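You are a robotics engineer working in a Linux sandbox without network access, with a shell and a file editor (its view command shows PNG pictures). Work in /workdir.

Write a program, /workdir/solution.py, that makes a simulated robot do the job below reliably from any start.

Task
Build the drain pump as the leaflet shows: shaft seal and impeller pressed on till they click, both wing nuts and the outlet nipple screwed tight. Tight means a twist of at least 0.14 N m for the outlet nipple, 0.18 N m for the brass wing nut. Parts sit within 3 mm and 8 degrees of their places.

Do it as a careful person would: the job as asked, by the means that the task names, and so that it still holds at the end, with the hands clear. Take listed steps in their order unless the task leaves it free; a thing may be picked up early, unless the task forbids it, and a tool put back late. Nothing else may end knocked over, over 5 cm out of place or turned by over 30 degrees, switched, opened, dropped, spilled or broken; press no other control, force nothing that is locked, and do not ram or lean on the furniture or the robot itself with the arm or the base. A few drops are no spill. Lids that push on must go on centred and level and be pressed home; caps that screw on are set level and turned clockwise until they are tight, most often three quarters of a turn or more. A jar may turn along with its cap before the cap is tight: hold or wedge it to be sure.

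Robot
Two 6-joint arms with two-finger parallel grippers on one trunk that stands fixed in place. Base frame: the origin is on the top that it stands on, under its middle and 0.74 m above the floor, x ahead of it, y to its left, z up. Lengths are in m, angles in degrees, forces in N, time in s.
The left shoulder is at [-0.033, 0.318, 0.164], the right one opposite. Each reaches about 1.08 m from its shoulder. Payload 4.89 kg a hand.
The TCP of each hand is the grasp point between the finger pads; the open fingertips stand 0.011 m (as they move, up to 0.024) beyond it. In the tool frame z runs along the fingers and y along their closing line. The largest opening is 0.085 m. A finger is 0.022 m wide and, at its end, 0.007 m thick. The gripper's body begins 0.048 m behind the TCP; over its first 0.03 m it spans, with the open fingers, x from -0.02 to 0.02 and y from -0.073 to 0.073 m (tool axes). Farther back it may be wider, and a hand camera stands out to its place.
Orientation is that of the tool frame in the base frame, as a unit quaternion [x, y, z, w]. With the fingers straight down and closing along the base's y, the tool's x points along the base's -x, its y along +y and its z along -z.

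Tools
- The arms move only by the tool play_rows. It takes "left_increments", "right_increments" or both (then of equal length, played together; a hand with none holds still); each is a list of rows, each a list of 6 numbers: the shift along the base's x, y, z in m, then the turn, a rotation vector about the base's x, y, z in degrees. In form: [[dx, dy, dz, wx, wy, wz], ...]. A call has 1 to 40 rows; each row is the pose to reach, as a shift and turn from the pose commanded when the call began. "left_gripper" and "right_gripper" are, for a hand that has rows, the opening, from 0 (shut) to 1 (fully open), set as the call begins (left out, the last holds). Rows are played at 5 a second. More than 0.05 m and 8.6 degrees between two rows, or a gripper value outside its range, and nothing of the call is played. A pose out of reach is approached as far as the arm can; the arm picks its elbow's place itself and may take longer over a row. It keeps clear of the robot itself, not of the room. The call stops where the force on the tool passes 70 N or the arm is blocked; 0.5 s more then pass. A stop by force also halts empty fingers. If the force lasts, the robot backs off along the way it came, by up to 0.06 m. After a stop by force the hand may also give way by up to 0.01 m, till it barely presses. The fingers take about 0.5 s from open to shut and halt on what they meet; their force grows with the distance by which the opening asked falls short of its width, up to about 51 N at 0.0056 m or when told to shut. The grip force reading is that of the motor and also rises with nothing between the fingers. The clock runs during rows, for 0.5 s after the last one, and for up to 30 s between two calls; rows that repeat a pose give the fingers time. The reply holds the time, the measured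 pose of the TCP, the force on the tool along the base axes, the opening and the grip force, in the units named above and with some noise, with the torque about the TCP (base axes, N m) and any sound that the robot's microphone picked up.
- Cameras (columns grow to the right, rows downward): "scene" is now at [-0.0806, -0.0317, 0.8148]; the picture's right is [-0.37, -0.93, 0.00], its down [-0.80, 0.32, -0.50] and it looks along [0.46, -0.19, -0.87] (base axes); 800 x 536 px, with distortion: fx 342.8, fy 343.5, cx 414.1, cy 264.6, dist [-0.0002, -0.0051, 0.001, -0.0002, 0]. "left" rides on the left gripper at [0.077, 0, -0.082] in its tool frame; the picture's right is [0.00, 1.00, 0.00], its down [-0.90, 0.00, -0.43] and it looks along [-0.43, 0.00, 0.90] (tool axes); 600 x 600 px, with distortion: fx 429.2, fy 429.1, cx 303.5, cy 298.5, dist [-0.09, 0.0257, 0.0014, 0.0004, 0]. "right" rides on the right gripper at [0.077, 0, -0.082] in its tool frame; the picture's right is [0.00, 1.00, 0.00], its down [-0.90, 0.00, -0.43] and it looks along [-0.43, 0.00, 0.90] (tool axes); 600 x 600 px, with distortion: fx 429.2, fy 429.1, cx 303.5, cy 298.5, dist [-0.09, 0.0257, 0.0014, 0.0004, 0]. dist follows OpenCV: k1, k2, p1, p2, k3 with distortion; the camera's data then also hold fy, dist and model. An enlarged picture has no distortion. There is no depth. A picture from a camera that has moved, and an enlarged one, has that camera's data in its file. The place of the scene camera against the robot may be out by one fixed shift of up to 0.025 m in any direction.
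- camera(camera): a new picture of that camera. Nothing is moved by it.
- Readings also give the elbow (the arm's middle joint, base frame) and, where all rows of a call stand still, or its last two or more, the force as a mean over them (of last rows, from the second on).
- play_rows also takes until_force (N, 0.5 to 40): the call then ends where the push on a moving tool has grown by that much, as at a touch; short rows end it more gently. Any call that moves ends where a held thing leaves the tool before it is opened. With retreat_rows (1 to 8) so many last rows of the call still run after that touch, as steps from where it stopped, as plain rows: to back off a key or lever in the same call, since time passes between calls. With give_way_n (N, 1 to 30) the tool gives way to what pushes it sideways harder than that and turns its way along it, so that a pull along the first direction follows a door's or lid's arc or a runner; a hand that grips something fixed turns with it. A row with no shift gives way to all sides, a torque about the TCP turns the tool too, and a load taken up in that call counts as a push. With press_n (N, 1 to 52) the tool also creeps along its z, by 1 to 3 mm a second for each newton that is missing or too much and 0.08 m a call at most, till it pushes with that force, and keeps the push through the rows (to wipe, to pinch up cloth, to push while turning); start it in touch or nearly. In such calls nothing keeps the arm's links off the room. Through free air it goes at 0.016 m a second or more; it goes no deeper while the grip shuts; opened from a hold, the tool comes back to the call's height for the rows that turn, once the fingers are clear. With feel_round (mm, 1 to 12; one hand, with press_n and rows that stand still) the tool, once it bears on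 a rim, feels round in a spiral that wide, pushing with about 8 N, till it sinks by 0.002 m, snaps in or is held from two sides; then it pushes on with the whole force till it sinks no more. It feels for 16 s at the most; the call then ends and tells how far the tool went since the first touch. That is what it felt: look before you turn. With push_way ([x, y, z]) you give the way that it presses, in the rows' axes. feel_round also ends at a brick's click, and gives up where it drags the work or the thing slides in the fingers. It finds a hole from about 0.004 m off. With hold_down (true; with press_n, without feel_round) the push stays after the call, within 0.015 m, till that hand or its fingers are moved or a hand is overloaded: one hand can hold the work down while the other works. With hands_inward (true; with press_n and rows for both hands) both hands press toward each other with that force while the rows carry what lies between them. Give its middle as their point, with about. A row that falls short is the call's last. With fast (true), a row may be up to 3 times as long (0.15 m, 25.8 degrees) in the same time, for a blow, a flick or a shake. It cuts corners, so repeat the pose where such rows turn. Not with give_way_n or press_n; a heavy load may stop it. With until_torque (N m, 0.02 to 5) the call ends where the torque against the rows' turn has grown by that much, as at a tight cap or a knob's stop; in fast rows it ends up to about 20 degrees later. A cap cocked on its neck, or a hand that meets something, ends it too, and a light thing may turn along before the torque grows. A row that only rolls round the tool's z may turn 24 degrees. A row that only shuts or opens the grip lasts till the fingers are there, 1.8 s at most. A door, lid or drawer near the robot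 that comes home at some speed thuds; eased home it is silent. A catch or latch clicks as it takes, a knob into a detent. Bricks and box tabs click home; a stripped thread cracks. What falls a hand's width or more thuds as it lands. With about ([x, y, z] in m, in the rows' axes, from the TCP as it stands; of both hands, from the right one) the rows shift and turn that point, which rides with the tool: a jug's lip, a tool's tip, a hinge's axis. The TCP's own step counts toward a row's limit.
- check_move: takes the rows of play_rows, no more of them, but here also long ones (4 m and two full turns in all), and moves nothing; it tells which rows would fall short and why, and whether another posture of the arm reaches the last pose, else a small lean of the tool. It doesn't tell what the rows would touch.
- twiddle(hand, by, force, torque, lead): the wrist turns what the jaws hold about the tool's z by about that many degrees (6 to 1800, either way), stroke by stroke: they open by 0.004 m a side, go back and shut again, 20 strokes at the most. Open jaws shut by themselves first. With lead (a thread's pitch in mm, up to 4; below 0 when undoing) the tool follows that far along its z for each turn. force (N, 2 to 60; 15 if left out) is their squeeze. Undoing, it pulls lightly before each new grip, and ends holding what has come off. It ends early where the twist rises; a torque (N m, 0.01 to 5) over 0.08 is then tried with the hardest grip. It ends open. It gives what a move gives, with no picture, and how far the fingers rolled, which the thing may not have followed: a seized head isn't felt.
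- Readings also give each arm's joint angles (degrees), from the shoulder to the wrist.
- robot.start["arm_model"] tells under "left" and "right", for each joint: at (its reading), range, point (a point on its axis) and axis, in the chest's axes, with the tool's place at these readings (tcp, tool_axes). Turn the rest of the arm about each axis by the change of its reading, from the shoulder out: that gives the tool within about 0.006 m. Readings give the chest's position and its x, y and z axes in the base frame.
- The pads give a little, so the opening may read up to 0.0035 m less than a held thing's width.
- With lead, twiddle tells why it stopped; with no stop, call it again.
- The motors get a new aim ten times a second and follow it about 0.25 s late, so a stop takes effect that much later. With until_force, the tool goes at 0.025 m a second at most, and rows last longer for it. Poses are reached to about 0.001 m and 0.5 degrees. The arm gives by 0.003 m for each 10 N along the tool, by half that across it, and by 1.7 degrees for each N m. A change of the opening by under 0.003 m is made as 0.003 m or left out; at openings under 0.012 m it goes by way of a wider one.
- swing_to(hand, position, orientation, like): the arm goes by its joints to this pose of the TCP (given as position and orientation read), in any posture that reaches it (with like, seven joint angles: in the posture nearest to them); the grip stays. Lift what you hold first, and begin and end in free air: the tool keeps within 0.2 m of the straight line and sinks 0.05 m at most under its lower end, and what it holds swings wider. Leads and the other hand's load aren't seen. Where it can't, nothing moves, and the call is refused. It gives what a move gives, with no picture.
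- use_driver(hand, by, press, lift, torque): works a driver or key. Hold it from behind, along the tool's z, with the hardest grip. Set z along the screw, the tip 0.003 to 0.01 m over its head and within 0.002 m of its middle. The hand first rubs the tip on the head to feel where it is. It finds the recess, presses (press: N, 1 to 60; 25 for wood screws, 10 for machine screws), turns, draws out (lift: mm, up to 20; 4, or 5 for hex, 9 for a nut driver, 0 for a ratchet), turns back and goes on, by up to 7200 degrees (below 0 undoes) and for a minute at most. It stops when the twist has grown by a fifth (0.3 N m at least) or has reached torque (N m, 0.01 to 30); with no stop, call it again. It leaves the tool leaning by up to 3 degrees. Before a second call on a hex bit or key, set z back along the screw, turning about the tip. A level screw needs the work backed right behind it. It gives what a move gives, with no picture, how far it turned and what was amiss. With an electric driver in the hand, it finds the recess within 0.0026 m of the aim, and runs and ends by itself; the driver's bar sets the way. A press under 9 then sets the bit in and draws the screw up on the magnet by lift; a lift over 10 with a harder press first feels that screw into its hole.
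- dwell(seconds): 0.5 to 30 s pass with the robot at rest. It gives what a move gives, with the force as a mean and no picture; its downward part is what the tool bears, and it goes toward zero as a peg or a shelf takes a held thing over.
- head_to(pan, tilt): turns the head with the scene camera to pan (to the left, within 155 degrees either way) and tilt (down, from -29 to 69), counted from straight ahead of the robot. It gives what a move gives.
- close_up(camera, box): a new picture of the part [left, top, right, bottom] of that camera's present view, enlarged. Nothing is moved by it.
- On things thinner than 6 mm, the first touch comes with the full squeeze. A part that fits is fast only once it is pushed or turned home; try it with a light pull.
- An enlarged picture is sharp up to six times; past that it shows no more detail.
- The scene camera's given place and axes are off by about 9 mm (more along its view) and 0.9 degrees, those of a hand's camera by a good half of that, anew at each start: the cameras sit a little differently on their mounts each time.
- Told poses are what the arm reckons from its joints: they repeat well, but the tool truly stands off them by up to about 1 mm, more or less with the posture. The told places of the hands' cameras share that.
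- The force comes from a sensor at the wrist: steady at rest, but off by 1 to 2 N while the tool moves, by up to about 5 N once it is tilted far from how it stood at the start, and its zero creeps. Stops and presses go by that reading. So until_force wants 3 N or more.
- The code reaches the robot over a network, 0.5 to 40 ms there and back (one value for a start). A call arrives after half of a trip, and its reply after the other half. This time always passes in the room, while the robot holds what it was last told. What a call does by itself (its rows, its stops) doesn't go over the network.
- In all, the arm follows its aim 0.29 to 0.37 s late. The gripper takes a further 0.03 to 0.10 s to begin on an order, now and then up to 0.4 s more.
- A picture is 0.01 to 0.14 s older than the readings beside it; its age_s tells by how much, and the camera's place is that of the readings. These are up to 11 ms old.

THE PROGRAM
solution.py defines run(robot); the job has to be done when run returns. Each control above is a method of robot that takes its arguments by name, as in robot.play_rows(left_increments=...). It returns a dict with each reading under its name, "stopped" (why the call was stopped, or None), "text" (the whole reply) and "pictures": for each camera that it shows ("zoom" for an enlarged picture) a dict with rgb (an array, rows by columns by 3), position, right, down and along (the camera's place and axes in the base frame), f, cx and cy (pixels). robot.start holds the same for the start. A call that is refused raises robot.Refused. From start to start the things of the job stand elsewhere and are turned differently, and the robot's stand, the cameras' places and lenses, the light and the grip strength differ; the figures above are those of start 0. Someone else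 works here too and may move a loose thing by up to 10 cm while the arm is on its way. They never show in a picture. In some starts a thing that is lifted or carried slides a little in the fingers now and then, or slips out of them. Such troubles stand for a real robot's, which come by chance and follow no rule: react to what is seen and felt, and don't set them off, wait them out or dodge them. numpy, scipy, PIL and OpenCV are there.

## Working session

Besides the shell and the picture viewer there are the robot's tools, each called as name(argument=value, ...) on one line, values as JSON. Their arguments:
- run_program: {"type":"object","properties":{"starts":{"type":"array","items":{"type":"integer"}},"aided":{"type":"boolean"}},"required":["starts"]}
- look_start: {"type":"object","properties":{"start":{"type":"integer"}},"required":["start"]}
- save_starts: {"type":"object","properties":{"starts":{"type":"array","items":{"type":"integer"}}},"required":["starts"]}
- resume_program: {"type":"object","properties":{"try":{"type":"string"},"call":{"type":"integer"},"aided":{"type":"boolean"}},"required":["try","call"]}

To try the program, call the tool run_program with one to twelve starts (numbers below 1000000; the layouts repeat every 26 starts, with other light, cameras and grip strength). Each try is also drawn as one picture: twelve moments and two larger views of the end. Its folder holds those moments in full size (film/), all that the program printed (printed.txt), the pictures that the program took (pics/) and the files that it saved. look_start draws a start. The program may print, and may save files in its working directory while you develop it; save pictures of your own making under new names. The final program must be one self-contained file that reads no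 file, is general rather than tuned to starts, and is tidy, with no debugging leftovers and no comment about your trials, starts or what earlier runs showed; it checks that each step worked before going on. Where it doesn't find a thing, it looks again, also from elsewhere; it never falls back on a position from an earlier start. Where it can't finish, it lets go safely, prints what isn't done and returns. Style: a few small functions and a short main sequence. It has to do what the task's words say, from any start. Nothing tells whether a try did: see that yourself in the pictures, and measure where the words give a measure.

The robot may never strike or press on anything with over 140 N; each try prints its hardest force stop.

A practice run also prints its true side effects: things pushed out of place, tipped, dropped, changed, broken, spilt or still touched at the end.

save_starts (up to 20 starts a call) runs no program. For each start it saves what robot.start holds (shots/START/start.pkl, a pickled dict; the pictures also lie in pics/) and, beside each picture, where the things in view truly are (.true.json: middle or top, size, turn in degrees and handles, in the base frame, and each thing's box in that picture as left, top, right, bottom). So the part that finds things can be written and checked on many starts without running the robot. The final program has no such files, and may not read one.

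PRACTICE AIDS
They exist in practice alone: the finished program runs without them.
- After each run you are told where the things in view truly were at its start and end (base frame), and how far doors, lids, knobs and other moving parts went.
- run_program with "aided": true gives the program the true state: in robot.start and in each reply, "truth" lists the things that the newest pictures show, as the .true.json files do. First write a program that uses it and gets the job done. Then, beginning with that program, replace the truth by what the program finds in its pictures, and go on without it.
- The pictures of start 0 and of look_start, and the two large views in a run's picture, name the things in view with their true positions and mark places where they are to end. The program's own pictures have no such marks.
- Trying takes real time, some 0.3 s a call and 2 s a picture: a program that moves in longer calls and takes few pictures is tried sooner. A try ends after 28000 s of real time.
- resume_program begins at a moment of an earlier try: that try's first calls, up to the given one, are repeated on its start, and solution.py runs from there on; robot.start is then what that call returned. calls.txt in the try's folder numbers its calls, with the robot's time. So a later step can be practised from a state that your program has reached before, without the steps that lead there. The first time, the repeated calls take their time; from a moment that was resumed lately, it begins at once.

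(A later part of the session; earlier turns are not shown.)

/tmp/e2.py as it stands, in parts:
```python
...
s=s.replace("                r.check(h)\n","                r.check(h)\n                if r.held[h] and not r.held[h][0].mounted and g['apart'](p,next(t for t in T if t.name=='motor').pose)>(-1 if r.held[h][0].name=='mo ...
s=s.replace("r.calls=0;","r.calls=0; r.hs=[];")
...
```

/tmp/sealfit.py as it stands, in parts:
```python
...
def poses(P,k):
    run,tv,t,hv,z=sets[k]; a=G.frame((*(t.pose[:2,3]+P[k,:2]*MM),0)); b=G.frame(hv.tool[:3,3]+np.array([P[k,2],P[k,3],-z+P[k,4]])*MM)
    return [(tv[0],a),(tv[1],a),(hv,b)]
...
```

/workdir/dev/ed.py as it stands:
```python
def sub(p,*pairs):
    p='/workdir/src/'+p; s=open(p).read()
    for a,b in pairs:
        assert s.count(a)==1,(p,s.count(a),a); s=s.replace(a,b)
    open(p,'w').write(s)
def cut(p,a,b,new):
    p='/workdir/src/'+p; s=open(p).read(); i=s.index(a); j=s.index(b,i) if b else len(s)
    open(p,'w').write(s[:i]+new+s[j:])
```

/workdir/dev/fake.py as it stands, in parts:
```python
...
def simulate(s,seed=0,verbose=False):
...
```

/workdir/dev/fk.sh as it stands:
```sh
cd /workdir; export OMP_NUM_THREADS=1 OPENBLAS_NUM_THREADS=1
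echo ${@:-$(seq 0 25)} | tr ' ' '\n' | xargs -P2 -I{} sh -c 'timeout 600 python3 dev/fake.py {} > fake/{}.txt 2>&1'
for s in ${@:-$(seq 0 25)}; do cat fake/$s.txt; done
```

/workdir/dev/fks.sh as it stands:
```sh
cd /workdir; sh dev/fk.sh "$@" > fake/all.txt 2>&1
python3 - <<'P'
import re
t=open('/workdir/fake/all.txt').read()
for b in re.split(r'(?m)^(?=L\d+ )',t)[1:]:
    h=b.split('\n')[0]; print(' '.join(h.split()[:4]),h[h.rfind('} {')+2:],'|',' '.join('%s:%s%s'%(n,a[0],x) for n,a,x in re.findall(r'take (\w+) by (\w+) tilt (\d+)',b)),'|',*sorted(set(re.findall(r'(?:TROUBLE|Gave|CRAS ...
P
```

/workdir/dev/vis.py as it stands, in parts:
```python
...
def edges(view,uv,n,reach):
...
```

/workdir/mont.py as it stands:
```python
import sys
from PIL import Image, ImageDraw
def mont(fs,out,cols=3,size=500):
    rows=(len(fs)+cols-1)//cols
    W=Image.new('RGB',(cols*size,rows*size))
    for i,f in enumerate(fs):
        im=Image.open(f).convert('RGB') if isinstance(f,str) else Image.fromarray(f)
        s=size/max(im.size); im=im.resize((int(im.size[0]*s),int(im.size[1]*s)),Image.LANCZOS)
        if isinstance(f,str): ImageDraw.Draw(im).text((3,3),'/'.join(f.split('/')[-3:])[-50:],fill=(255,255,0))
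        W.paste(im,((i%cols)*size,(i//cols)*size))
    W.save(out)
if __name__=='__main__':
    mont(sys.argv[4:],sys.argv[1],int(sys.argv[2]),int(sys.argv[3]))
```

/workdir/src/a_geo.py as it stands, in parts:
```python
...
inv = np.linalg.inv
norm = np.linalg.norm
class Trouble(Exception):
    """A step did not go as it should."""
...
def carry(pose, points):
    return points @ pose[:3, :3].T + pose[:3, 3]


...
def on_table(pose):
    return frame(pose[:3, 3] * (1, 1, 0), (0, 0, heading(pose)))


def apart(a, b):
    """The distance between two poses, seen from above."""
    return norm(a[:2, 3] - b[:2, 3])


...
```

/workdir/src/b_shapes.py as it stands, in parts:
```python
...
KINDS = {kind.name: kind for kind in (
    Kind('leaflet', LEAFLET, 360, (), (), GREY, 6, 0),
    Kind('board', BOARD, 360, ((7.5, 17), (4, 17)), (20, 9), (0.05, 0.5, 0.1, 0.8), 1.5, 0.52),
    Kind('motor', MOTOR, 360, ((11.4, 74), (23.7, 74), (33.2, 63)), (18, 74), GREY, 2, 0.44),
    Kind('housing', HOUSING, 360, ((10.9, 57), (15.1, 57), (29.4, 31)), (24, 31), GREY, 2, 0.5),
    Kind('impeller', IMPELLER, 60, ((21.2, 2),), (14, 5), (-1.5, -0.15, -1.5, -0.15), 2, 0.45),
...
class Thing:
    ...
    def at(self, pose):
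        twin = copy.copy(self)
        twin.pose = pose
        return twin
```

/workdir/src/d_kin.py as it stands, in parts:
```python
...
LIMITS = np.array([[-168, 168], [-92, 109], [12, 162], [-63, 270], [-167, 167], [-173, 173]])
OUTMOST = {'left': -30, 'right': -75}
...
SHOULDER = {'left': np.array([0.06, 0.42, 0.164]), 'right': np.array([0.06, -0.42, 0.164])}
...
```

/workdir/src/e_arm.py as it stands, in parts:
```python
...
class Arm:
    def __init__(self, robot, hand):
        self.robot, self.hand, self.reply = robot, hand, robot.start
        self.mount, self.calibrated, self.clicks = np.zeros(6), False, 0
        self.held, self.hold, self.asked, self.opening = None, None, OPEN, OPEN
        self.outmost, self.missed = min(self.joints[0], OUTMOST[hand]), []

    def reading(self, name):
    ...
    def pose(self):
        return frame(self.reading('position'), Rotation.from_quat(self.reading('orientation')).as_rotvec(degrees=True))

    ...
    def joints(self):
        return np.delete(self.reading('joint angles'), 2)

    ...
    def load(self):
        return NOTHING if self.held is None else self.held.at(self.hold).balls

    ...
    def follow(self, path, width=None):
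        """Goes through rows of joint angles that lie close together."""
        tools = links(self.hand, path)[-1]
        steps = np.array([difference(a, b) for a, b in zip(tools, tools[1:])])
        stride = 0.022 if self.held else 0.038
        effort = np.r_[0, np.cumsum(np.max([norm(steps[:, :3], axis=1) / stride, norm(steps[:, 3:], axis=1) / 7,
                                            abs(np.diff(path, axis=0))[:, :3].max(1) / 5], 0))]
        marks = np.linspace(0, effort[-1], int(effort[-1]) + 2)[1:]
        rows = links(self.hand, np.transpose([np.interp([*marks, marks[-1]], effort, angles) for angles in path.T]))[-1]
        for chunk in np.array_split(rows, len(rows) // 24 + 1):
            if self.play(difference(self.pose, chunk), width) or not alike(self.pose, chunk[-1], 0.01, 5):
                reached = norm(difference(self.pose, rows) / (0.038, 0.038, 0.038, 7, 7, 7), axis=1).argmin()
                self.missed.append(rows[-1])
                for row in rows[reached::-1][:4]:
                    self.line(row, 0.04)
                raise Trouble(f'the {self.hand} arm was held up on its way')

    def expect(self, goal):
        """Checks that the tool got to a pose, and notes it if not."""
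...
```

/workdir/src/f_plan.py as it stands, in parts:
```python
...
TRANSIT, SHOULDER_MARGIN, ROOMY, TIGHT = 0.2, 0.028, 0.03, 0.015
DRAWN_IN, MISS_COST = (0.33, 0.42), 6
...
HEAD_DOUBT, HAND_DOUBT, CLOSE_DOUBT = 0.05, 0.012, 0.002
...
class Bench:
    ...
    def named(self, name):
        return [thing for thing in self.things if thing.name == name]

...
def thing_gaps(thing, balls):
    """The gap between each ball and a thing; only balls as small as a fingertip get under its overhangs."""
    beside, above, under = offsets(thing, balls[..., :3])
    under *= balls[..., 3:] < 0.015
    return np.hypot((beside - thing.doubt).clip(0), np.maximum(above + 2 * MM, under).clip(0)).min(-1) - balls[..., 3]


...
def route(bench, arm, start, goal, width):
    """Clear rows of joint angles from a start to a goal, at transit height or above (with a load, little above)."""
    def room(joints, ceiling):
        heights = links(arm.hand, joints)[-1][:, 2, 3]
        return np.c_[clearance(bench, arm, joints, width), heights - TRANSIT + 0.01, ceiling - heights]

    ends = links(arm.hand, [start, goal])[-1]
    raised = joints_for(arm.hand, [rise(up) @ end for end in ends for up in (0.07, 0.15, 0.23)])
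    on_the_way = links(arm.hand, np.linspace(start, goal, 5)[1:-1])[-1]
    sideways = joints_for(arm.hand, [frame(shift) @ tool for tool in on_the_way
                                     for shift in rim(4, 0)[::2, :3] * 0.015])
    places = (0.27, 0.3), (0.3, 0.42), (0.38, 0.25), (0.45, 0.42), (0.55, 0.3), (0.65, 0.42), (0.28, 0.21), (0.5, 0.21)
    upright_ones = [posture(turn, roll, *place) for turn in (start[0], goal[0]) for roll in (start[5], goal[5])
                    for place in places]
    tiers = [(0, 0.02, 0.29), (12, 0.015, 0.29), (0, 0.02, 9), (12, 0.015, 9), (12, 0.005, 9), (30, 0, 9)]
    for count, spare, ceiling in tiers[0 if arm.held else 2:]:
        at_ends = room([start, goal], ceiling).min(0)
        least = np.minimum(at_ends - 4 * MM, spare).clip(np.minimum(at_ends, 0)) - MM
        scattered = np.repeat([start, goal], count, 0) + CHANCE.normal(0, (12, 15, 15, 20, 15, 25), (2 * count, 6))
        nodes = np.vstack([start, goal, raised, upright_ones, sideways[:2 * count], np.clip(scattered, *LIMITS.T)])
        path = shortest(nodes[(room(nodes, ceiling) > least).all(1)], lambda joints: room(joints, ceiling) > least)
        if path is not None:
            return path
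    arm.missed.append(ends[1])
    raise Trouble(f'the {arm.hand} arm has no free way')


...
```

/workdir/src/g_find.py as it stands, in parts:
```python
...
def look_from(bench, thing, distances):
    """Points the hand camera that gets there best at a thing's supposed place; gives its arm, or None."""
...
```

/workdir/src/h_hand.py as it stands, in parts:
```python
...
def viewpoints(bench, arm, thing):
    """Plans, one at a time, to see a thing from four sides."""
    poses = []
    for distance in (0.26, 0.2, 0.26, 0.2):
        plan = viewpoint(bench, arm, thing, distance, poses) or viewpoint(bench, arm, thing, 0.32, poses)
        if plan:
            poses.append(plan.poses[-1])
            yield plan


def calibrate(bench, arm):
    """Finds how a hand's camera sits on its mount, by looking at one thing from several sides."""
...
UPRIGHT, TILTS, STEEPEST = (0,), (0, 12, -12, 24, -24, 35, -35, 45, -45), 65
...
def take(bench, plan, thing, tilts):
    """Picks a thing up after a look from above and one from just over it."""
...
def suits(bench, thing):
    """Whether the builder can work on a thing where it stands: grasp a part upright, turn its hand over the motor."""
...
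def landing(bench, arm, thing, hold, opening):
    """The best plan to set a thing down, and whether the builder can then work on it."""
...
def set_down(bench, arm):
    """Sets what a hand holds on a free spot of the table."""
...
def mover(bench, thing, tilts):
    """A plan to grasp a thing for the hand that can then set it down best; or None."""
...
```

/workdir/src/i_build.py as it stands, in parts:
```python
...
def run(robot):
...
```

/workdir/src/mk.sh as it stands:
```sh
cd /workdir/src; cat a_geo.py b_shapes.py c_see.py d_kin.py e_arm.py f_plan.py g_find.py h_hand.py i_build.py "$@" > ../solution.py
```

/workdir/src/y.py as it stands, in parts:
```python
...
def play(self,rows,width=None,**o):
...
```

View /tmp/m.png

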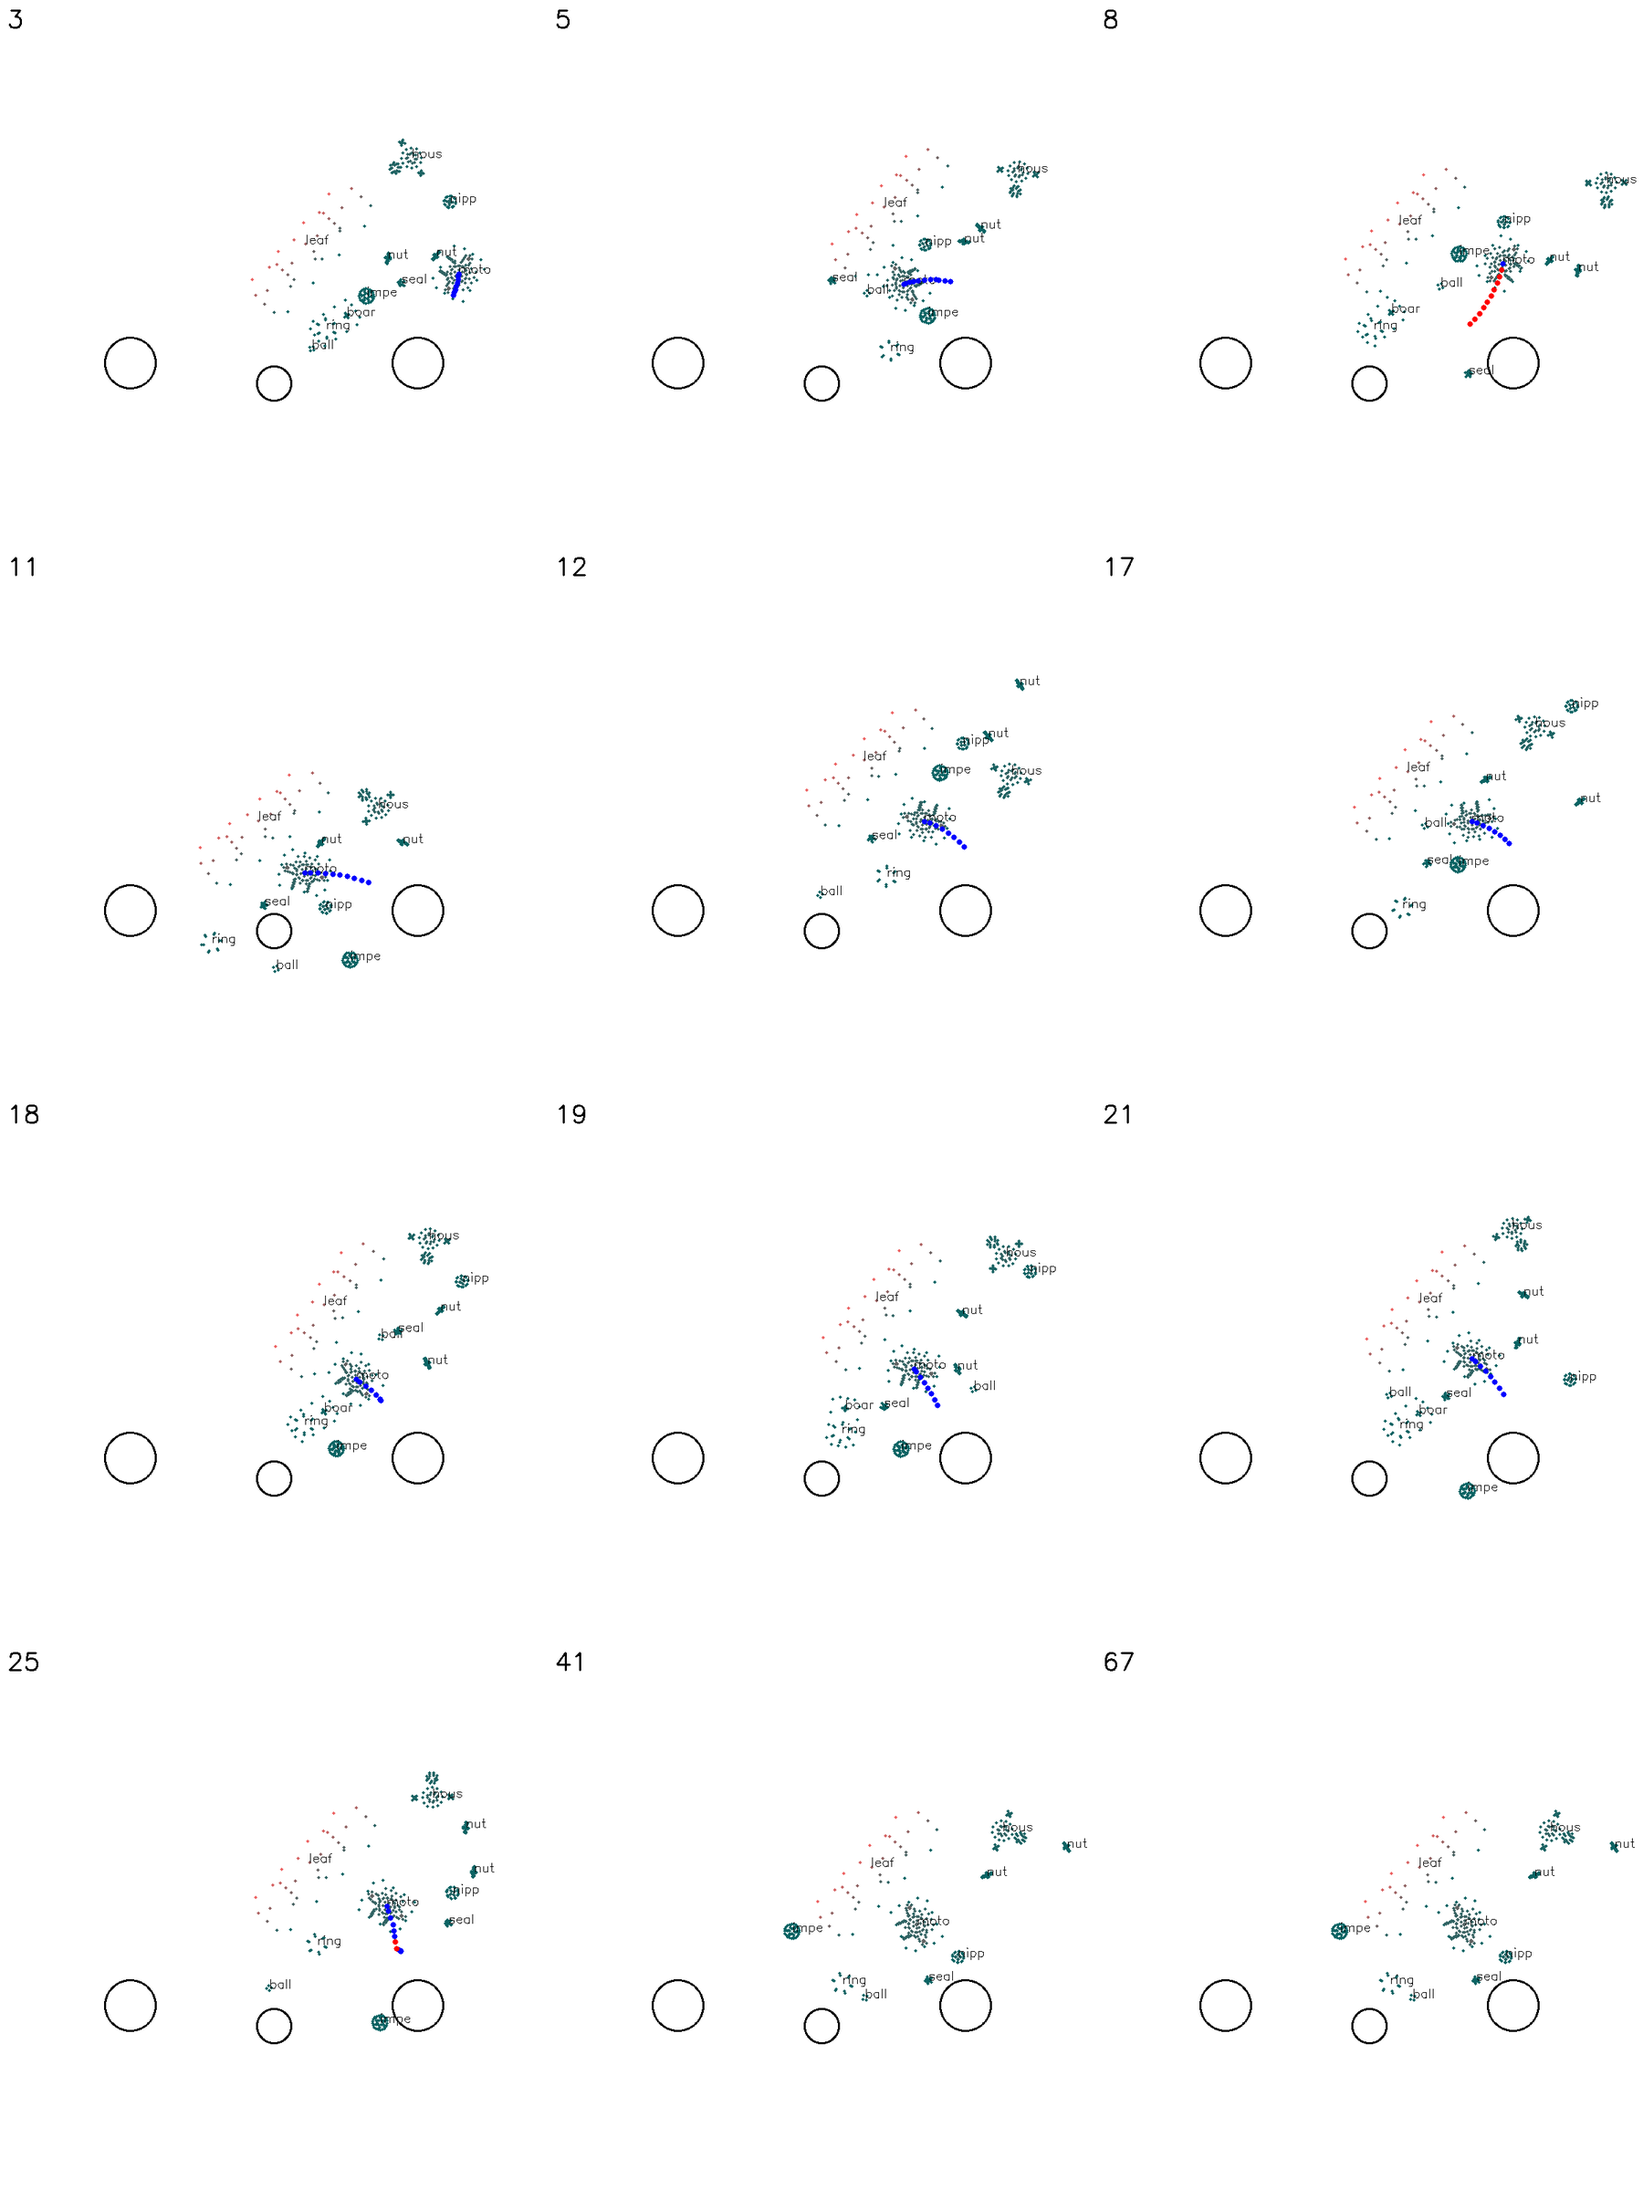

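```bash
cd /workdir && cat > /tmp/t.py <<'E'
import sys,time; sys.path.insert(0,'/workdir/dev')
from h108 import *
from multiprocessing import Pool
def one(run):
    b=load(run,2); b.lost=set(); b.mistaken=getattr(b,'mistaken',[])
    for t in b.things: t.kind=KINDS[t.name]; t.shape=t.kind.shape
    m=b.named('motor')[0]; r=norm(m.pose[:2,3]-SHOULDER['right'][:2]); d0=m.doubt; s0=suits(b,m); m.doubt=.002; s1=suits(b,m)
    o='%s L%d motor %s r=%.3f doubt %.3f suits %s/%s'%(run,int(run.split('start')[1])%26,m.pose[:2,3].round(2),r,d0,bool(s0),bool(s1))
    t0=time.process_time()
    for b.margin in (ROOMY,TIGHT):
        p=mover(b,m,TILTS[:3])
        if p: break
    if p:
        hold=inv(p.poses[-1])@m.pose; e,good=landing(b,p.arm,m,hold,.068); mv=m.at(on_table(e.poses[-1]@hold)); B=np.pad(carry(mv.pose,mv.shape.edges[:,:3])*(1,1,0),((0,0),(0,1)))
        o+=' -> %s %s d=%.2f good %s room %.3f %s cpu %.0f'%(p.arm.hand,mv.pose[:2,3].round(2),apart(mv.pose,m.pose),good,*min((thing_gaps(x,B).min(),x.name) for x in b.things if x is not m),time.process_time()-t0)
    print(o,flush=True)
with Pool(2) as p: p.map(one,['040_start67','055_start93','050_start81','050_start83','055_start86','055_start89','055_start90','055_start95','055_start96','055_start97','040_start73','050_start77','040_start69','040_start70'],1)
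E
OMP_NUM_THREADS=1 OPENBLAS_NUM_THREADS=1 python /tmp/t.py
```

```text
040_start67 L15 motor [ 0.29 -0.28] r=0.273 doubt 0.012 suits False/False -> left [ 0.35 -0.33] d=0.08 good True room 0.053 leaflet cpu 6
055_start93 L15 motor [ 0.3  -0.27] r=0.284 doubt 0.012 suits False/False -> right [ 0.35 -0.33] d=0.08 good True room 0.040 nipple cpu 7
050_start81 L3 motor [ 0.25 -0.53] r=0.218 doubt 0.012 suits False/False -> right [ 0.32 -0.54] d=0.07 good True room 0.018 nut cpu 4
050_start83 L5 motor [ 0.3  -0.37] r=0.243 doubt 0.012 suits False/False -> right [ 0.35 -0.51] d=0.15 good True room 0.033 nut cpu 5
055_start86 L8 motor [ 0.18 -0.29] r=0.175 doubt 0.012 suits False/False -> left [ 0.35 -0.39] d=0.20 good True room 0.012 nipple cpu 3
055_start90 L12 motor [ 0.24 -0.42] r=0.181 doubt 0.012 suits False/False -> left [ 0.35 -0.27] d=0.18 good True room 0.038 leaflet cpu 4
055_start95 L17 motor [ 0.25 -0.41] r=0.189 doubt 0.012 suits False/False -> left [ 0.35 -0.39] d=0.10 good True room 0.028 nut cpu 7
055_start89 L11 motor [ 0.14 -0.27] r=0.169 doubt 0.012 suits False/False -> left [ 0.17 -0.15] d=0.13 good True room 0.008 nut cpu 13
055_start97 L19 motor [ 0.21 -0.34] r=0.170 doubt 0.012 suits False/False -> left [ 0.32 -0.27] d=0.13 good True room 0.045 nut cpu 4
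055_start96 L18 motor [ 0.23 -0.32] r=0.193 doubt 0.012 suits False/False -> right [ 0.32 -0.27] d=0.11 good True room 0.021 ball cpu 8
040_start73 L21 motor [ 0.25 -0.39] r=0.188 doubt 0.012 suits False/False -> left [ 0.35 -0.3 ] d=0.14 good True room 0.036 nut cpu 4
050_start77 L25 motor [ 0.22 -0.37] r=0.169 doubt 0.012 suits False/False -> left [ 0.35 -0.36] d=0.13 good True room 0.058 nipple cpu 4
040_start69 L17 motor [ 0.26 -0.41] r=0.200 doubt 0.012 suits False/False -> left [ 0.32 -0.3 ] d=0.12 good True room 0.035 impeller cpu 4
040_start70 L18 motor [ 0.22 -0.32] r=0.190 doubt 0.012 suits False/False -> right [ 0.32 -0.24] d=0.13 good True room 0.028 ball cpu 7
```

```bash
cd /workdir; cat dev/fz.py; mkdir -p fake_old && cp fake/*.txt fake_old/; ls fake_old | wc -l; sh dev/fks.sh | cut -c1-230
```

```text
import re,sys,collections
a,b=map(int,sys.argv[1:3]); n=0; C=collections.Counter()
for s in range(a,b):
    try: t=open(f'/workdir/fake/{s}.txt').read()
    except OSError: continue
    n+=1; h=t.split('\n')[0]; near=h[h.rfind('} {')+2:]
    C.update(set(re.sub(r'motor|seal|impeller|ring|housing|nut|ball|nipple','X',x) for x in re.findall(r'Setback: ([^;]*)',t)))
    if not t.strip(): print(s,'TIMEOUT')
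    elif 'CRASH' in t: print(s,'CRASH',re.findall(r'in (\w+)\n',t)[-4:],t.strip().split('\n')[-1][:200])
    elif 'Gave' in t: print(s,re.search('Gave[^.]*',t)[0],near)
    elif near!='{}': print(s,near)
print(n,dict(C))
149
L0 t=573 h=[0.03/0.11/0.19] cpu=23 {} | seal:r12 impeller:r35 | 
L1 t=561 h=[0.04/0.05/0.1] cpu=18 {} | impeller:r24 nipple:r12 | 
L2 t=726 h=[0.02/0.04/0.13] cpu=41 {'left-arm': (0.015, 'stand_motor', 99)} | seal:r24 impeller:r24 nut:r12 ball:r35 nipple:r35 | 
L3 t=604 h=[0.02/0.04/0.09] cpu=26 {} | motor:r0 seal:r12 impeller:r12 nut:r45 | MOTOR rows 28 high 0 max 0.03 
L4 t=651 h=[0.02/0.06/0.16] cpu=25 {} | impeller:r12 ring:r12 housing:r12 nut:r24 nipple:l12 | 
L5 t=634 h=[0.04/0.06/0.15] cpu=35 {} | motor:r0 seal:r12 impeller:l0 ring:r12 | MOTOR rows 31 high 0 max 0.06 
L6 t=518 h=[0.03/0.09/0.15] cpu=13 {} | impeller:r12 | 
L7 t=503 h=[0.04/0.1/0.16] cpu=11 {} |  | 
L8 t=703 h=[0.03/0.08/0.14] cpu=26 {} | motor:l0 seal:r35 | MOTOR rows 34 high 12 max 0.07 
L9 t=522 h=[0.03/0.08/0.14] cpu=13 {} | ball:r12 | 
L10 t=720 h=[0.03/0.07/0.13] cpu=25 {} | ring:r24 housing:l12 nut:r35 nut:r45 ball:r12 nipple:r12 | 
L11 t=707 h=[0.03/0.05/0.13] cpu=29 {} | motor:l0 seal:r35 impeller:r12 ring:l0 nut:r35 ball:r35 | MOTOR rows 30 high 0 max 0.03 
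L12 t=591 h=[0.04/0.05/0.11] cpu=21 {} | motor:l0 ball:r24 | MOTOR rows 28 high 0 max 0.03 
L13 t=651 h=[0.03/0.06/0.13] cpu=18 {} | nut:l0 ball:l12 nipple:r35 | 
L14 t=563 h=[0.03/0.04/0.1] cpu=15 {} | impeller:r12 ball:r24 | 
L15 t=636 h=[0.04/0.04/0.08] cpu=21 {} | seal:r35 impeller:l0 nut:r12 nipple:r24 | 
L16 t=598 h=[0.03/0.07/0.19] cpu=19 {} | seal:r12 impeller:l12 nut:r12 | 
L17 t=571 h=[0.03/0.04/0.11] cpu=20 {} | motor:l0 impeller:r24 | MOTOR rows 28 high 0 max 0.03 
L18 t=541 h=[0.03/0.11/0.17] cpu=23 {} | motor:r12 impeller:r12 | MOTOR rows 26 high 0 max 0.03 
L19 t=644 h=[0.02/0.05/0.16] cpu=26 {} | motor:l0 impeller:r24 nut:r24 ball:r24 | MOTOR rows 28 high 0 max 0.03 
L20 t=562 h=[0.03/0.06/0.18] cpu=14 {} | impeller:r12 nut:r24 | 
L21 t=624 h=[0.03/0.12/0.18] cpu=21 {} | motor:l0 seal:r12 impeller:r24 | MOTOR rows 28 high 0 max 0.03 
L22 t=574 h=[0.04/0.08/0.17] cpu=13 {} | seal:r12 impeller:r24 | 
L23 t=562 h=[0.03/0.06/0.13] cpu=15 {} | seal:r12 impeller:r35 | 
L24 t=539 h=[0.03/0.05/0.11] cpu=16 {} | seal:r24 nut:r12 | 
L25 t=631 h=[0.04/0.09/0.17] cpu=24 {} | motor:l12 seal:r12 impeller:r35 ball:r12 | MOTOR rows 29 high 3 max 0.07 
```

```bash
cd /workdir && cat > /tmp/t.py <<'E'
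import sys; sys.path.insert(0,'/workdir/dev')
import fake,numpy as np,traceback
_lib=fake.lib
def lib(*a):
    g=_lib(*a); g['STEPS']=g['STEPS'][:3]; play=g['Arm'].play
    def p(self,rows,*a,**k):
        r=self.robot; w0=r.worst.get('left-arm'); q0=self.joints; o=play(self,rows,*a,**k)
        if 80<r.t<115: print(round(r.t),self.hand,q0.round(),self.joints.round(),'gap %.3f'%g['ball_gaps'](g['body']('left',r.q['left'])[0],g['body']('right',r.q['right'])[0]).min(),r.worst.get('left-arm')[0],[f.name for f in traceback.extract_stack()][-6:-1])
        return o
    g['Arm'].play=p; return g
fake.lib=lib; fake.simulate(2)
E
python /tmp/t.py | cut -c1-220
```

```text
80 left [52. 50. 35. 98. 86. 20.] [  61.   45.   51.   96.   90. -104.] gap 0.029 0.029 ['relocate', 'look_from', 'go', 'travel', 'follow']
81 left [  61.   45.   51.   96.   90. -104.] [  61.   45.   48.   93.   90. -104.] gap 0.030 0.029 ['go', 'travel', 'go_straight', 'line', 'shift']
83 left [  61.   45.   48.   93.   90. -104.] [  53.   48.   42.   85.   76. -113.] gap 0.110 0.029 ['relocate', 'calibrate', 'go', 'travel', 'follow']
85 right [-69. -24.  98.  74.  90.   0.] [-105.  -24.   98.   74.   90.   -0.] gap 0.070 0.029 ['go', 'make_way', 'wait_at', 'travel', 'follow']
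88 left [  53.   48.   42.   85.   76. -113.] [ 59.  34.  79. 126.  82. -30.] gap 0.036 0.024 ['relocate', 'calibrate', 'go', 'travel', 'follow']
89 left [ 59.  34.  79. 126.  82. -30.] [ 58.  30.  77. 121.  82. -31.] gap 0.023 0.023 ['go', 'travel', 'go_straight', 'line', 'shift']
94 left [ 58.  30.  77. 121.  82. -31.] [52. 50. 39. 77. 64. 64.] gap 0.044 0.023 ['relocate', 'calibrate', 'go', 'travel', 'follow']
97 left [52. 50. 39. 77. 64. 64.] [ 52.   9.  98. 105.  86. 136.] gap 0.110 0.023 ['relocate', 'calibrate', 'go', 'travel', 'follow']
100 left [ 52.   9.  98. 105.  86. 136.] [ 59.  36.  75. 124.  82. 150.] gap 0.022 0.015 ['relocate', 'calibrate', 'go', 'travel', 'follow']
101 left [ 59.  36.  75. 124.  82. 150.] [ 59.  33.  74. 119.  82. 150.] gap 0.015 0.015 ['wait_at', 'travel', 'go_straight', 'line', 'shift']
105 left [ 59.  33.  74. 119.  82. 150.] [45. -5. 93. 89. 90. 98.] gap 0.158 0.015 ['go', 'make_way', 'wait_at', 'travel', 'follow']
108 left [45. -5. 93. 89. 90. 98.] [ 45. -24.  98.  74.  90.   0.] gap 0.257 0.015 ['go', 'make_way', 'wait_at', 'travel', 'follow']
111 right [-105.  -24.   98.   74.   90.   -0.] [-60. -35. 119.  84.  90. -45.] gap 0.137 0.015 ['relocate', 'calibrate', 'go', 'travel', 'follow']
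114 right [-60. -35. 119.  84.  90. -45.] [-23. -44. 136.  92.  90. -83.] gap 0.295 0.015 ['relocate', 'calibrate', 'go', 'travel', 'follow']
L2 t=134 h=[0.0/0.0/0.0] cpu=17 motor [0.311, -0.342] r=0.26 turns {'left': [15, 61], 'right': [-105, -11]} {'left-arm': (0.015, 'stand_motor', 99)}
    find_parts t=68 leaflet off 2; cal on motor 4 views, vis 1.0; cal on motor 4 views, vis 1.0; stand_motor t=127 leaflet off 2; The pump is built.
```

```bash
cd /workdir && sed 's#/workdir/fake/#/workdir/fake_old/#' dev/fz.py > /tmp/fzo.py; python /tmp/fzo.py 26 150 | cut -c1-420; (sh dev/fk.sh $(seq 26 129) > /dev/null 2>&1; touch /tmp/fuzz_done) > /dev/null 2>&1 &
sleep 1; rm -f /tmp/fuzz_done
```

```text
6 {'the X slipped from the fingers.': 6, 'the X was not where it had been seen.': 5}
```

```bash
cd /workdir && python - <<'E'
import sys; sys.path.insert(0,'dev')
from ed import *
sub('h_hand.py',("""        if plan:
            bench.margin = ROOMY
            return calibrate(bench, plan.arm)
    arm = thing.doubt > CLOSE_DOUBT and look_from(bench, thing, (0.22, 0.3))
""","""        if plan:
            break
    bench.margin = ROOMY
    arm = plan.arm if plan else thing.doubt > CLOSE_DOUBT and look_from(bench, thing, (0.22, 0.3))
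"""))
E
sed -n '/^def relocate/,/^def make_handy/p' src/h_hand.py; ls fake_old | sort -n | tr '\n' ' ' | sed 's/.txt//g'; python /tmp/fzo.py 26 2000 | cut -c1-420; sleep 540
```

```text
def relocate(bench, thing):
    """Carries a thing to where the builder can work on it, or else nearer to there."""
    tilts = TILTS[:3] if thing.name == 'motor' else TILTS
    for bench.margin in (ROOMY, TIGHT):
        plan = mover(bench, thing, tilts)
        if plan and plan.cost > MISS_COST and bench.margin == ROOMY:
            continue
        if plan and plan.arm.calibrated:
            take(bench, plan, thing, tilts)
            return set_down(bench, plan.arm)
        if plan:
            break
    bench.margin = ROOMY
    arm = plan.arm if plan else thing.doubt > CLOSE_DOUBT and look_from(bench, thing, (0.22, 0.3))
    if not arm:
        lose(bench, thing)
        raise Trouble(f'neither hand can move the {thing.name}')
    if arm.calibrated:
        inspect(bench, arm, thing)
    else:
        calibrate(bench, arm)


def make_handy(bench, name):
0 all 1 2 3 4 5 6 7 8 9 10 11 12 13 14 15 16 17 18 19 20 21 22 23 24 25 26 27 28 29 141 142 182 199 212 217 253 271 294 305 343 346 357 361 364 365 366 367 368 369 370 371 372 373 374 375 376 377 378 379 380 381 382 383 384 385 386 387 388 389 390 391 392 393 394 395 396 397 398 399 400 401 402 403 404 405 406 407 408 409 410 411 412 413 414 415 416 417 418 419 420 421 422 423 424 425 426 427 428 429 430 431 432 433 434 435 436 437 438 439 440 441 442 443 444 445 446 447 448 449 450 451 452 453 454 455 456 457 458 459 460 461 462 463 464 465 466 467 182 Gave up: found no impeller {}
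346 Gave up: neither hand can move the nut {}
374 Gave up: the right arm has no free way {}
375 {'right-motor': (0.003, "lay_on_shaft('seal',)", 121)}
401 {'left-nut': (0.001, "start_thread('nipple',)", 756)}
411 {'left-housing': (-0.008, 'lay_ball', 598)}
425 Gave up: neither hand can move the ball {}
429 Gave up: the fingers missed the nut {}
465 CRASH ['reach_deeper', 'shift', 'play', 'play_rows'] AssertionError: ('unreachable', 'right', 'lay_ring', array([ 48., -10., 149., 139.,  90., 173.]), array([ 0.1460551 , -0.11855316,  0.04445955]))
122 {'the X was not where it had been seen.': 89, 'the X slipped from the fingers.': 74, 'found no X.': 2, 'neither hand can move the X.': 2, 'there is no room for the fingers round the X.': 4, 'the right arm has no free way.': 1, 'the fingers missed the X.': 1}
```

```bash
cd /workdir && python - <<'E'
import sys; sys.path.insert(0,'dev')
from ed import *
sub('h_hand.py',("""        if plan and plan.cost > MISS_COST and bench.margin == ROOMY:
            continue
        if plan and plan.arm.calibrated:
            take(bench, plan, thing, tilts)
            return set_down(bench, plan.arm)
        if plan:
            break
""","""        if plan and plan.cost <= MISS_COST:
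            break
    if plan and plan.arm.calibrated:
        take(bench, plan, thing, tilts)
        return set_down(bench, plan.arm)
"""))
E
while [ ! -f /tmp/fuzz_done ]; do sleep 10; done; python dev/fz.py 26 130 | cut -c1-420
```

```text
Still running in the background as job /tmp/bash_jobs.1000/cca42e1f8aea (pid 11287).
```

```bash
cd /workdir && cat /tmp/bash_jobs.1000/cca42e1f8aea/std*; grep -ho "MOTOR rows [0-9]* high [0-9]* max [0-9.]*" $(for s in $(seq 26 129); do echo fake/$s.txt; done) | awk '{print $NF}' | sort | uniq -c | tr '\n' ' '
```

```text
40 Gave up: neither hand can move the ball {}
56 {'right-arm': (-0.011, 'lay_ring', 170)}
67 Gave up: neither hand can move the nut {}
89 Gave up: the right arm has no free way {}
99 {'left-housing': (-0.003, "start_thread('nut',)", 419), 'left-nut': (0.002, "start_thread('nut',)", 419)}
101 CRASH ['reach_deeper', 'shift', 'play', 'play_rows'] AssertionError: ('unreachable', 'right', 'lay_ring', array([ 48., -10., 149., 139.,  90., 173.]), array([ 0.14599041, -0.11846076,  0.04450068]))
104 {'the X was not where it had been seen.': 68, 'the X slipped from the fingers.': 53, 'the right arm has no free way.': 2, 'there is no room for the fingers round the X.': 6, 'neither hand can move the X.': 2}
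     29 0.03       2 0.04       2 0.06       7 0.07 
```

```bash
cd /workdir && for s in 40 56 67 89; do python - <<E
t=open('fake/$s.txt').read(); L=[x.strip() for x in t.split('\n',1)[1].split(';') if 'Setback' not in x]
o=[]
for x in L:
    if o.count(x)<2: o.append(x)
print($s,$s%26,t.split('motor')[1][:24],'; '.join(o)[:900]); print()
E
done
```

```text
40 14  [0.379, -0.487] r=0.33  find_parts t=22 leaflet off 3; cal on motor 4 views, vis 1.0; stand_motor t=35 leaflet off 3; UNSEEN ring 0.11; take impeller by right tilt 12; put impeller [ 0.29 -0.21] by right; DROP housing [ 0.23 -0.48]; TROUBLE lay_housing: the housing slipped from the fingers; take housing by right tilt 24; put housing [ 0.26 -0.21] by right; MOVE ball [ 0.2  -0.22]; UNSEEN ball 0.00; TROUBLE lay_ball: the ball was not where it had been seen; take ball by right tilt 12; put ball [ 0.23 -0.18] by right; DROP ball [ 0.35 -0.55]; TROUBLE lay_ball: the ball slipped from the fingers; TROUBLE lay_ball: neither hand can move the ball; TROUBLE lay_ball: there is no room for the fingers round the ball; TROUBLE lay_ball: neither hand can move the ball; TROUBLE lay_ball: there is no room for the fingers round the ball; Gave up: neither hand can move the ball. Not done: put the ball in; start the nipple; run 

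56 4  [0.216, 0.003] r=0.45 t find_parts t=24 leaflet off 3; cal on motor 4 views, vis 1.0; stand_motor t=40 leaflet off 3; take impeller by right tilt 12; put impeller [ 0.17 -0.15] by right; take ring by right tilt 12; DROP ring [0.09 0.02]; TROUBLE lay_ring: the ring slipped from the fingers; take ring by right tilt 24; put ring [0.11 0.15] by right; take housing by right tilt 12; put housing [ 0.17 -0.18] by right; MOVE nipple [0.19 0.29]; take nut by right tilt 24; put nut [0.11 0.12] by right; cal on motor 4 views, vis 1.0; UNSEEN nipple 0.00; TROUBLE start_thread('nipple',): the nipple was not where it had been seen; take nipple by left tilt 24; put nipple [0.17 0.18] by left; The pump is built.

67 15  [0.296, -0.278] r=0.28  find_parts t=23 leaflet off 2; cal on motor 4 views, vis 1.0; stand_motor t=35 leaflet off 2; take seal by right tilt 35; DROP seal [ 0.2  -0.16]; TROUBLE lay_on_shaft('seal',): the seal slipped from the fingers; cal on motor 4 views, vis 1.0; take impeller by left tilt 0; put impeller [0.23 0.09] by left; UNSEEN nut 0.00; DROP nut [ 0.38 -0.24]; TROUBLE start_thread('nut',): the nut slipped from the fingers; TROUBLE start_thread('nut',): neither hand can move the nut; TROUBLE start_thread('nut',): neither hand can move the nut; Gave up: neither hand can move the nut. Not done: start the second wing nut; run the second wing nut down; tig

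89 11  [0.141, -0.276] r=0.17  find_parts t=35 leaflet off 8; cal on motor 4 views, vis 1.0; take motor by left tilt 0; put motor [ 0.17 -0.12] by left; cal on motor 4 views, vis 1.0; stand_motor t=109 leaflet off 8; take seal by right tilt 35; DROP seal [ 0.32 -0.18]; TROUBLE lay_on_shaft('seal',): the seal slipped from the fingers; take impeller by right tilt 12; put impeller [-0.07 -0.15] by right; take ring by left tilt 0; put ring [0.05 0.15] by left; take nut by right tilt 35; put nut [ 0.35 -0.33] by right; MOVE ball [-0.14 -0.  ]; UNSEEN ball 0.81; TROUBLE lay_ball: the ball was not where it had been seen; take ball by right tilt 24; TROUBLE lay_ball: the right arm has no free way; Gave up: the right arm has no free way. Not done: put the ball in; start the nipple; run the nipple down; tigh; put ball [-0.15 -0.01] by right; MOTOR rows 29 high 0 max 0.03
```

```bash
cd /workdir && python - <<'E'
import sys; sys.path.insert(0,'dev')
from ed import *
sub('e_arm.py',("        self.outmost, self.missed = min(self.joints[0], OUTMOST[hand]), []\n","        self.outmost, self.missed, self.trail = min(self.joints[0], OUTMOST[hand]), [], np.zeros((0, 6))\n"),
("""                raise Trouble(f'the {self.hand} arm was held up on its way')
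""","""                raise Trouble(f'the {self.hand} arm was held up on its way')
        self.trail = np.vstack([path[::-5], self.trail])[:60]
"""))
sub('f_plan.py',("""        nodes = np.vstack([start, goal, raised, upright_ones, sideways[:2 * count], np.clip(scattered, *LIMITS.T)])
""","""        nodes = np.vstack([start, goal, raised, upright_ones, sideways[:2 * count], arm.trail[:2 * count],
                           np.clip(scattered, *LIMITS.T)])
"""))
E
sh dev/fk.sh 89 374 56 101 | cut -c1-700
```

```text
L89 t=612 h=[0.03/0.1/0.2] cpu=91 motor [0.141, -0.276] r=0.17 turns {'left': [37, 128], 'right': [-25, 135]} {'right-arm': (0.002, 'lay_ball', 611), 'left-arm': (0.002, 'lay_ball', 612)}
    find_parts t=35 leaflet off 8; cal on motor 4 views, vis 1.0; take motor by left tilt 0; put motor [ 0.17 -0.12] by left; cal on motor 4 views, vis 1.0; stand_motor t=109 leaflet off 8; take seal by right tilt 35; DROP seal [ 0.32 -0.18]; TROUBLE lay_on_shaft('seal',): the seal slipped from the fingers; Setback: the seal slipped from the fingers.; take impeller by right tilt 12; put impeller [-0.07 -0.15] by right; take ring by left tilt 0; put ring [0.05 0.15] by left; take nut by right tilt 35; put nut [ 0.35 -0.33] by right; MOVE ball [-0.14 -0.  ]; UNSEEN ball 0.81; TROUBLE lay_ball: the ball was not where it had been seen; Setback: the ball was not where it had been seen.; take ball
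L374 t=405 h=[0.04/0.08/0.13] cpu=54 motor [0.197, 0.079] r=0.52 turns {'left': [-88, 9], 'right': [18, 98]} {}
    find_parts t=25 leaflet off 53; MOVE seal [ 0.27 -0.09]; cal on motor 4 views, vis 1.0; stand_motor t=42 leaflet off 53; UNSEEN seal 0.41; TROUBLE lay_on_shaft('seal',): the seal was not where it had been seen; Setback: the seal was not where it had been seen.; UNSEEN ball 0.06; UNSEEN nut 0.00; take ring by right tilt 24; put ring [ 0.17 -0.15] by right; cal on housing 2 views, vis 1.0; take housing by left tilt 12; put housing [0.2  0.27] by left; take nut by right tilt 35; put nut [ 0.17 -0.12] by right; MOVE nut [0.05 0.25]; UNSEEN nut 1.00; TROUBLE start_thread('nut',): the nut was not where it had been seen; Setback: the nut was not where it had been seen.; TROUBLE start_thread('nu
L56 t=726 h=[0.02/0.07/0.16] cpu=23 motor [0.216, 0.003] r=0.45 turns {'left': [-75, 39], 'right': [15, 78]} {'right-arm': (-0.011, 'lay_ring', 170)}
    find_parts t=24 leaflet off 3; cal on motor 4 views, vis 1.0; stand_motor t=40 leaflet off 3; take impeller by right tilt 12; put impeller [ 0.17 -0.15] by right; take ring by right tilt 12; DROP ring [0.09 0.02]; TROUBLE lay_ring: the ring slipped from the fingers; Setback: the ring slipped from the fingers.; take ring by right tilt 24; put ring [0.11 0.15] by right; take housing by right tilt 12; put housing [ 0.17 -0.18] by right; MOVE nipple [0.19 0.29]; take nut by right tilt 24; put nut [0.11 0.12] by right; cal on motor 4 views, vis 1.0; UNSEEN nipple 0.00; TROUBLE start_thread('nipple',): the nipple was not where it had been seen; Setback: the nipple was not where it had been see
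L101 t=221 h=[0.02/0.05/0.07] cpu=10 motor [0.354, -0.29] r=0.32 turns {'left': [38, 90], 'right': [-73, 54]} {}
    find_parts t=12 leaflet off 7; cal on motor 4 views, vis 1.0; stand_motor t=31 leaflet off 7; take seal by right tilt 12; put seal [ 0.35 -0.48] by right; DROP seal [ 0.28 -0.27]; TROUBLE lay_on_shaft('seal',): the seal slipped from the fingers; Setback: the seal slipped from the fingers.; UNSEEN ball 0.06; take seal by right tilt 12; put seal [ 0.35 -0.48] by right; DROP seal [ 0.28 -0.19]; TROUBLE lay_on_shaft('seal',): the seal slipped from the fingers; Setback: the seal slipped from the fingers.; UNSEEN ring 0.00; take impeller by right tilt 35; put impeller [ 0.2 -0. ] by right; CRASH ast):
  File "/workdir/dev/fake.py", line 135, in simulate
    try: g['run'](robot)
         ~~~~~~~~^^^^^^^
  File "i_build", line 409, in run
  File "/workdir/dev/fake.py", line 132, in attempt
    return att(bench,wrapped,*d)
  File "i_build", line 378, in attempt
  File "/workdir/dev/fake.py", line 128, in wrapped
    try: step(bench,*d)
         ~~~~^^^^^^^^^^
  File "i_build", line 161, in lay_ring
  File "h_hand", line 457, in fetch
  File "h_hand", line 284, in take
  File "h_hand", line 251, in reach_deeper
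  File "e_arm", line 63, in shift
  File "e_arm", line 47, in play
  File "/workdir/dev/fake.py", line 67, in play_rows
    assert np.isfinite(q).all(),('unreachable',h,r.step,r.q[h].round(),p[:3,3])
           ~~~~~~~~~~~~~~~~~~^^
AssertionError: ('unreachable', 'right', 'lay_ring', array([ 48., -10., 149., 139.,  90., 173.]), array([ 0.14599041, -0.11846076,  0.04450068]))
```

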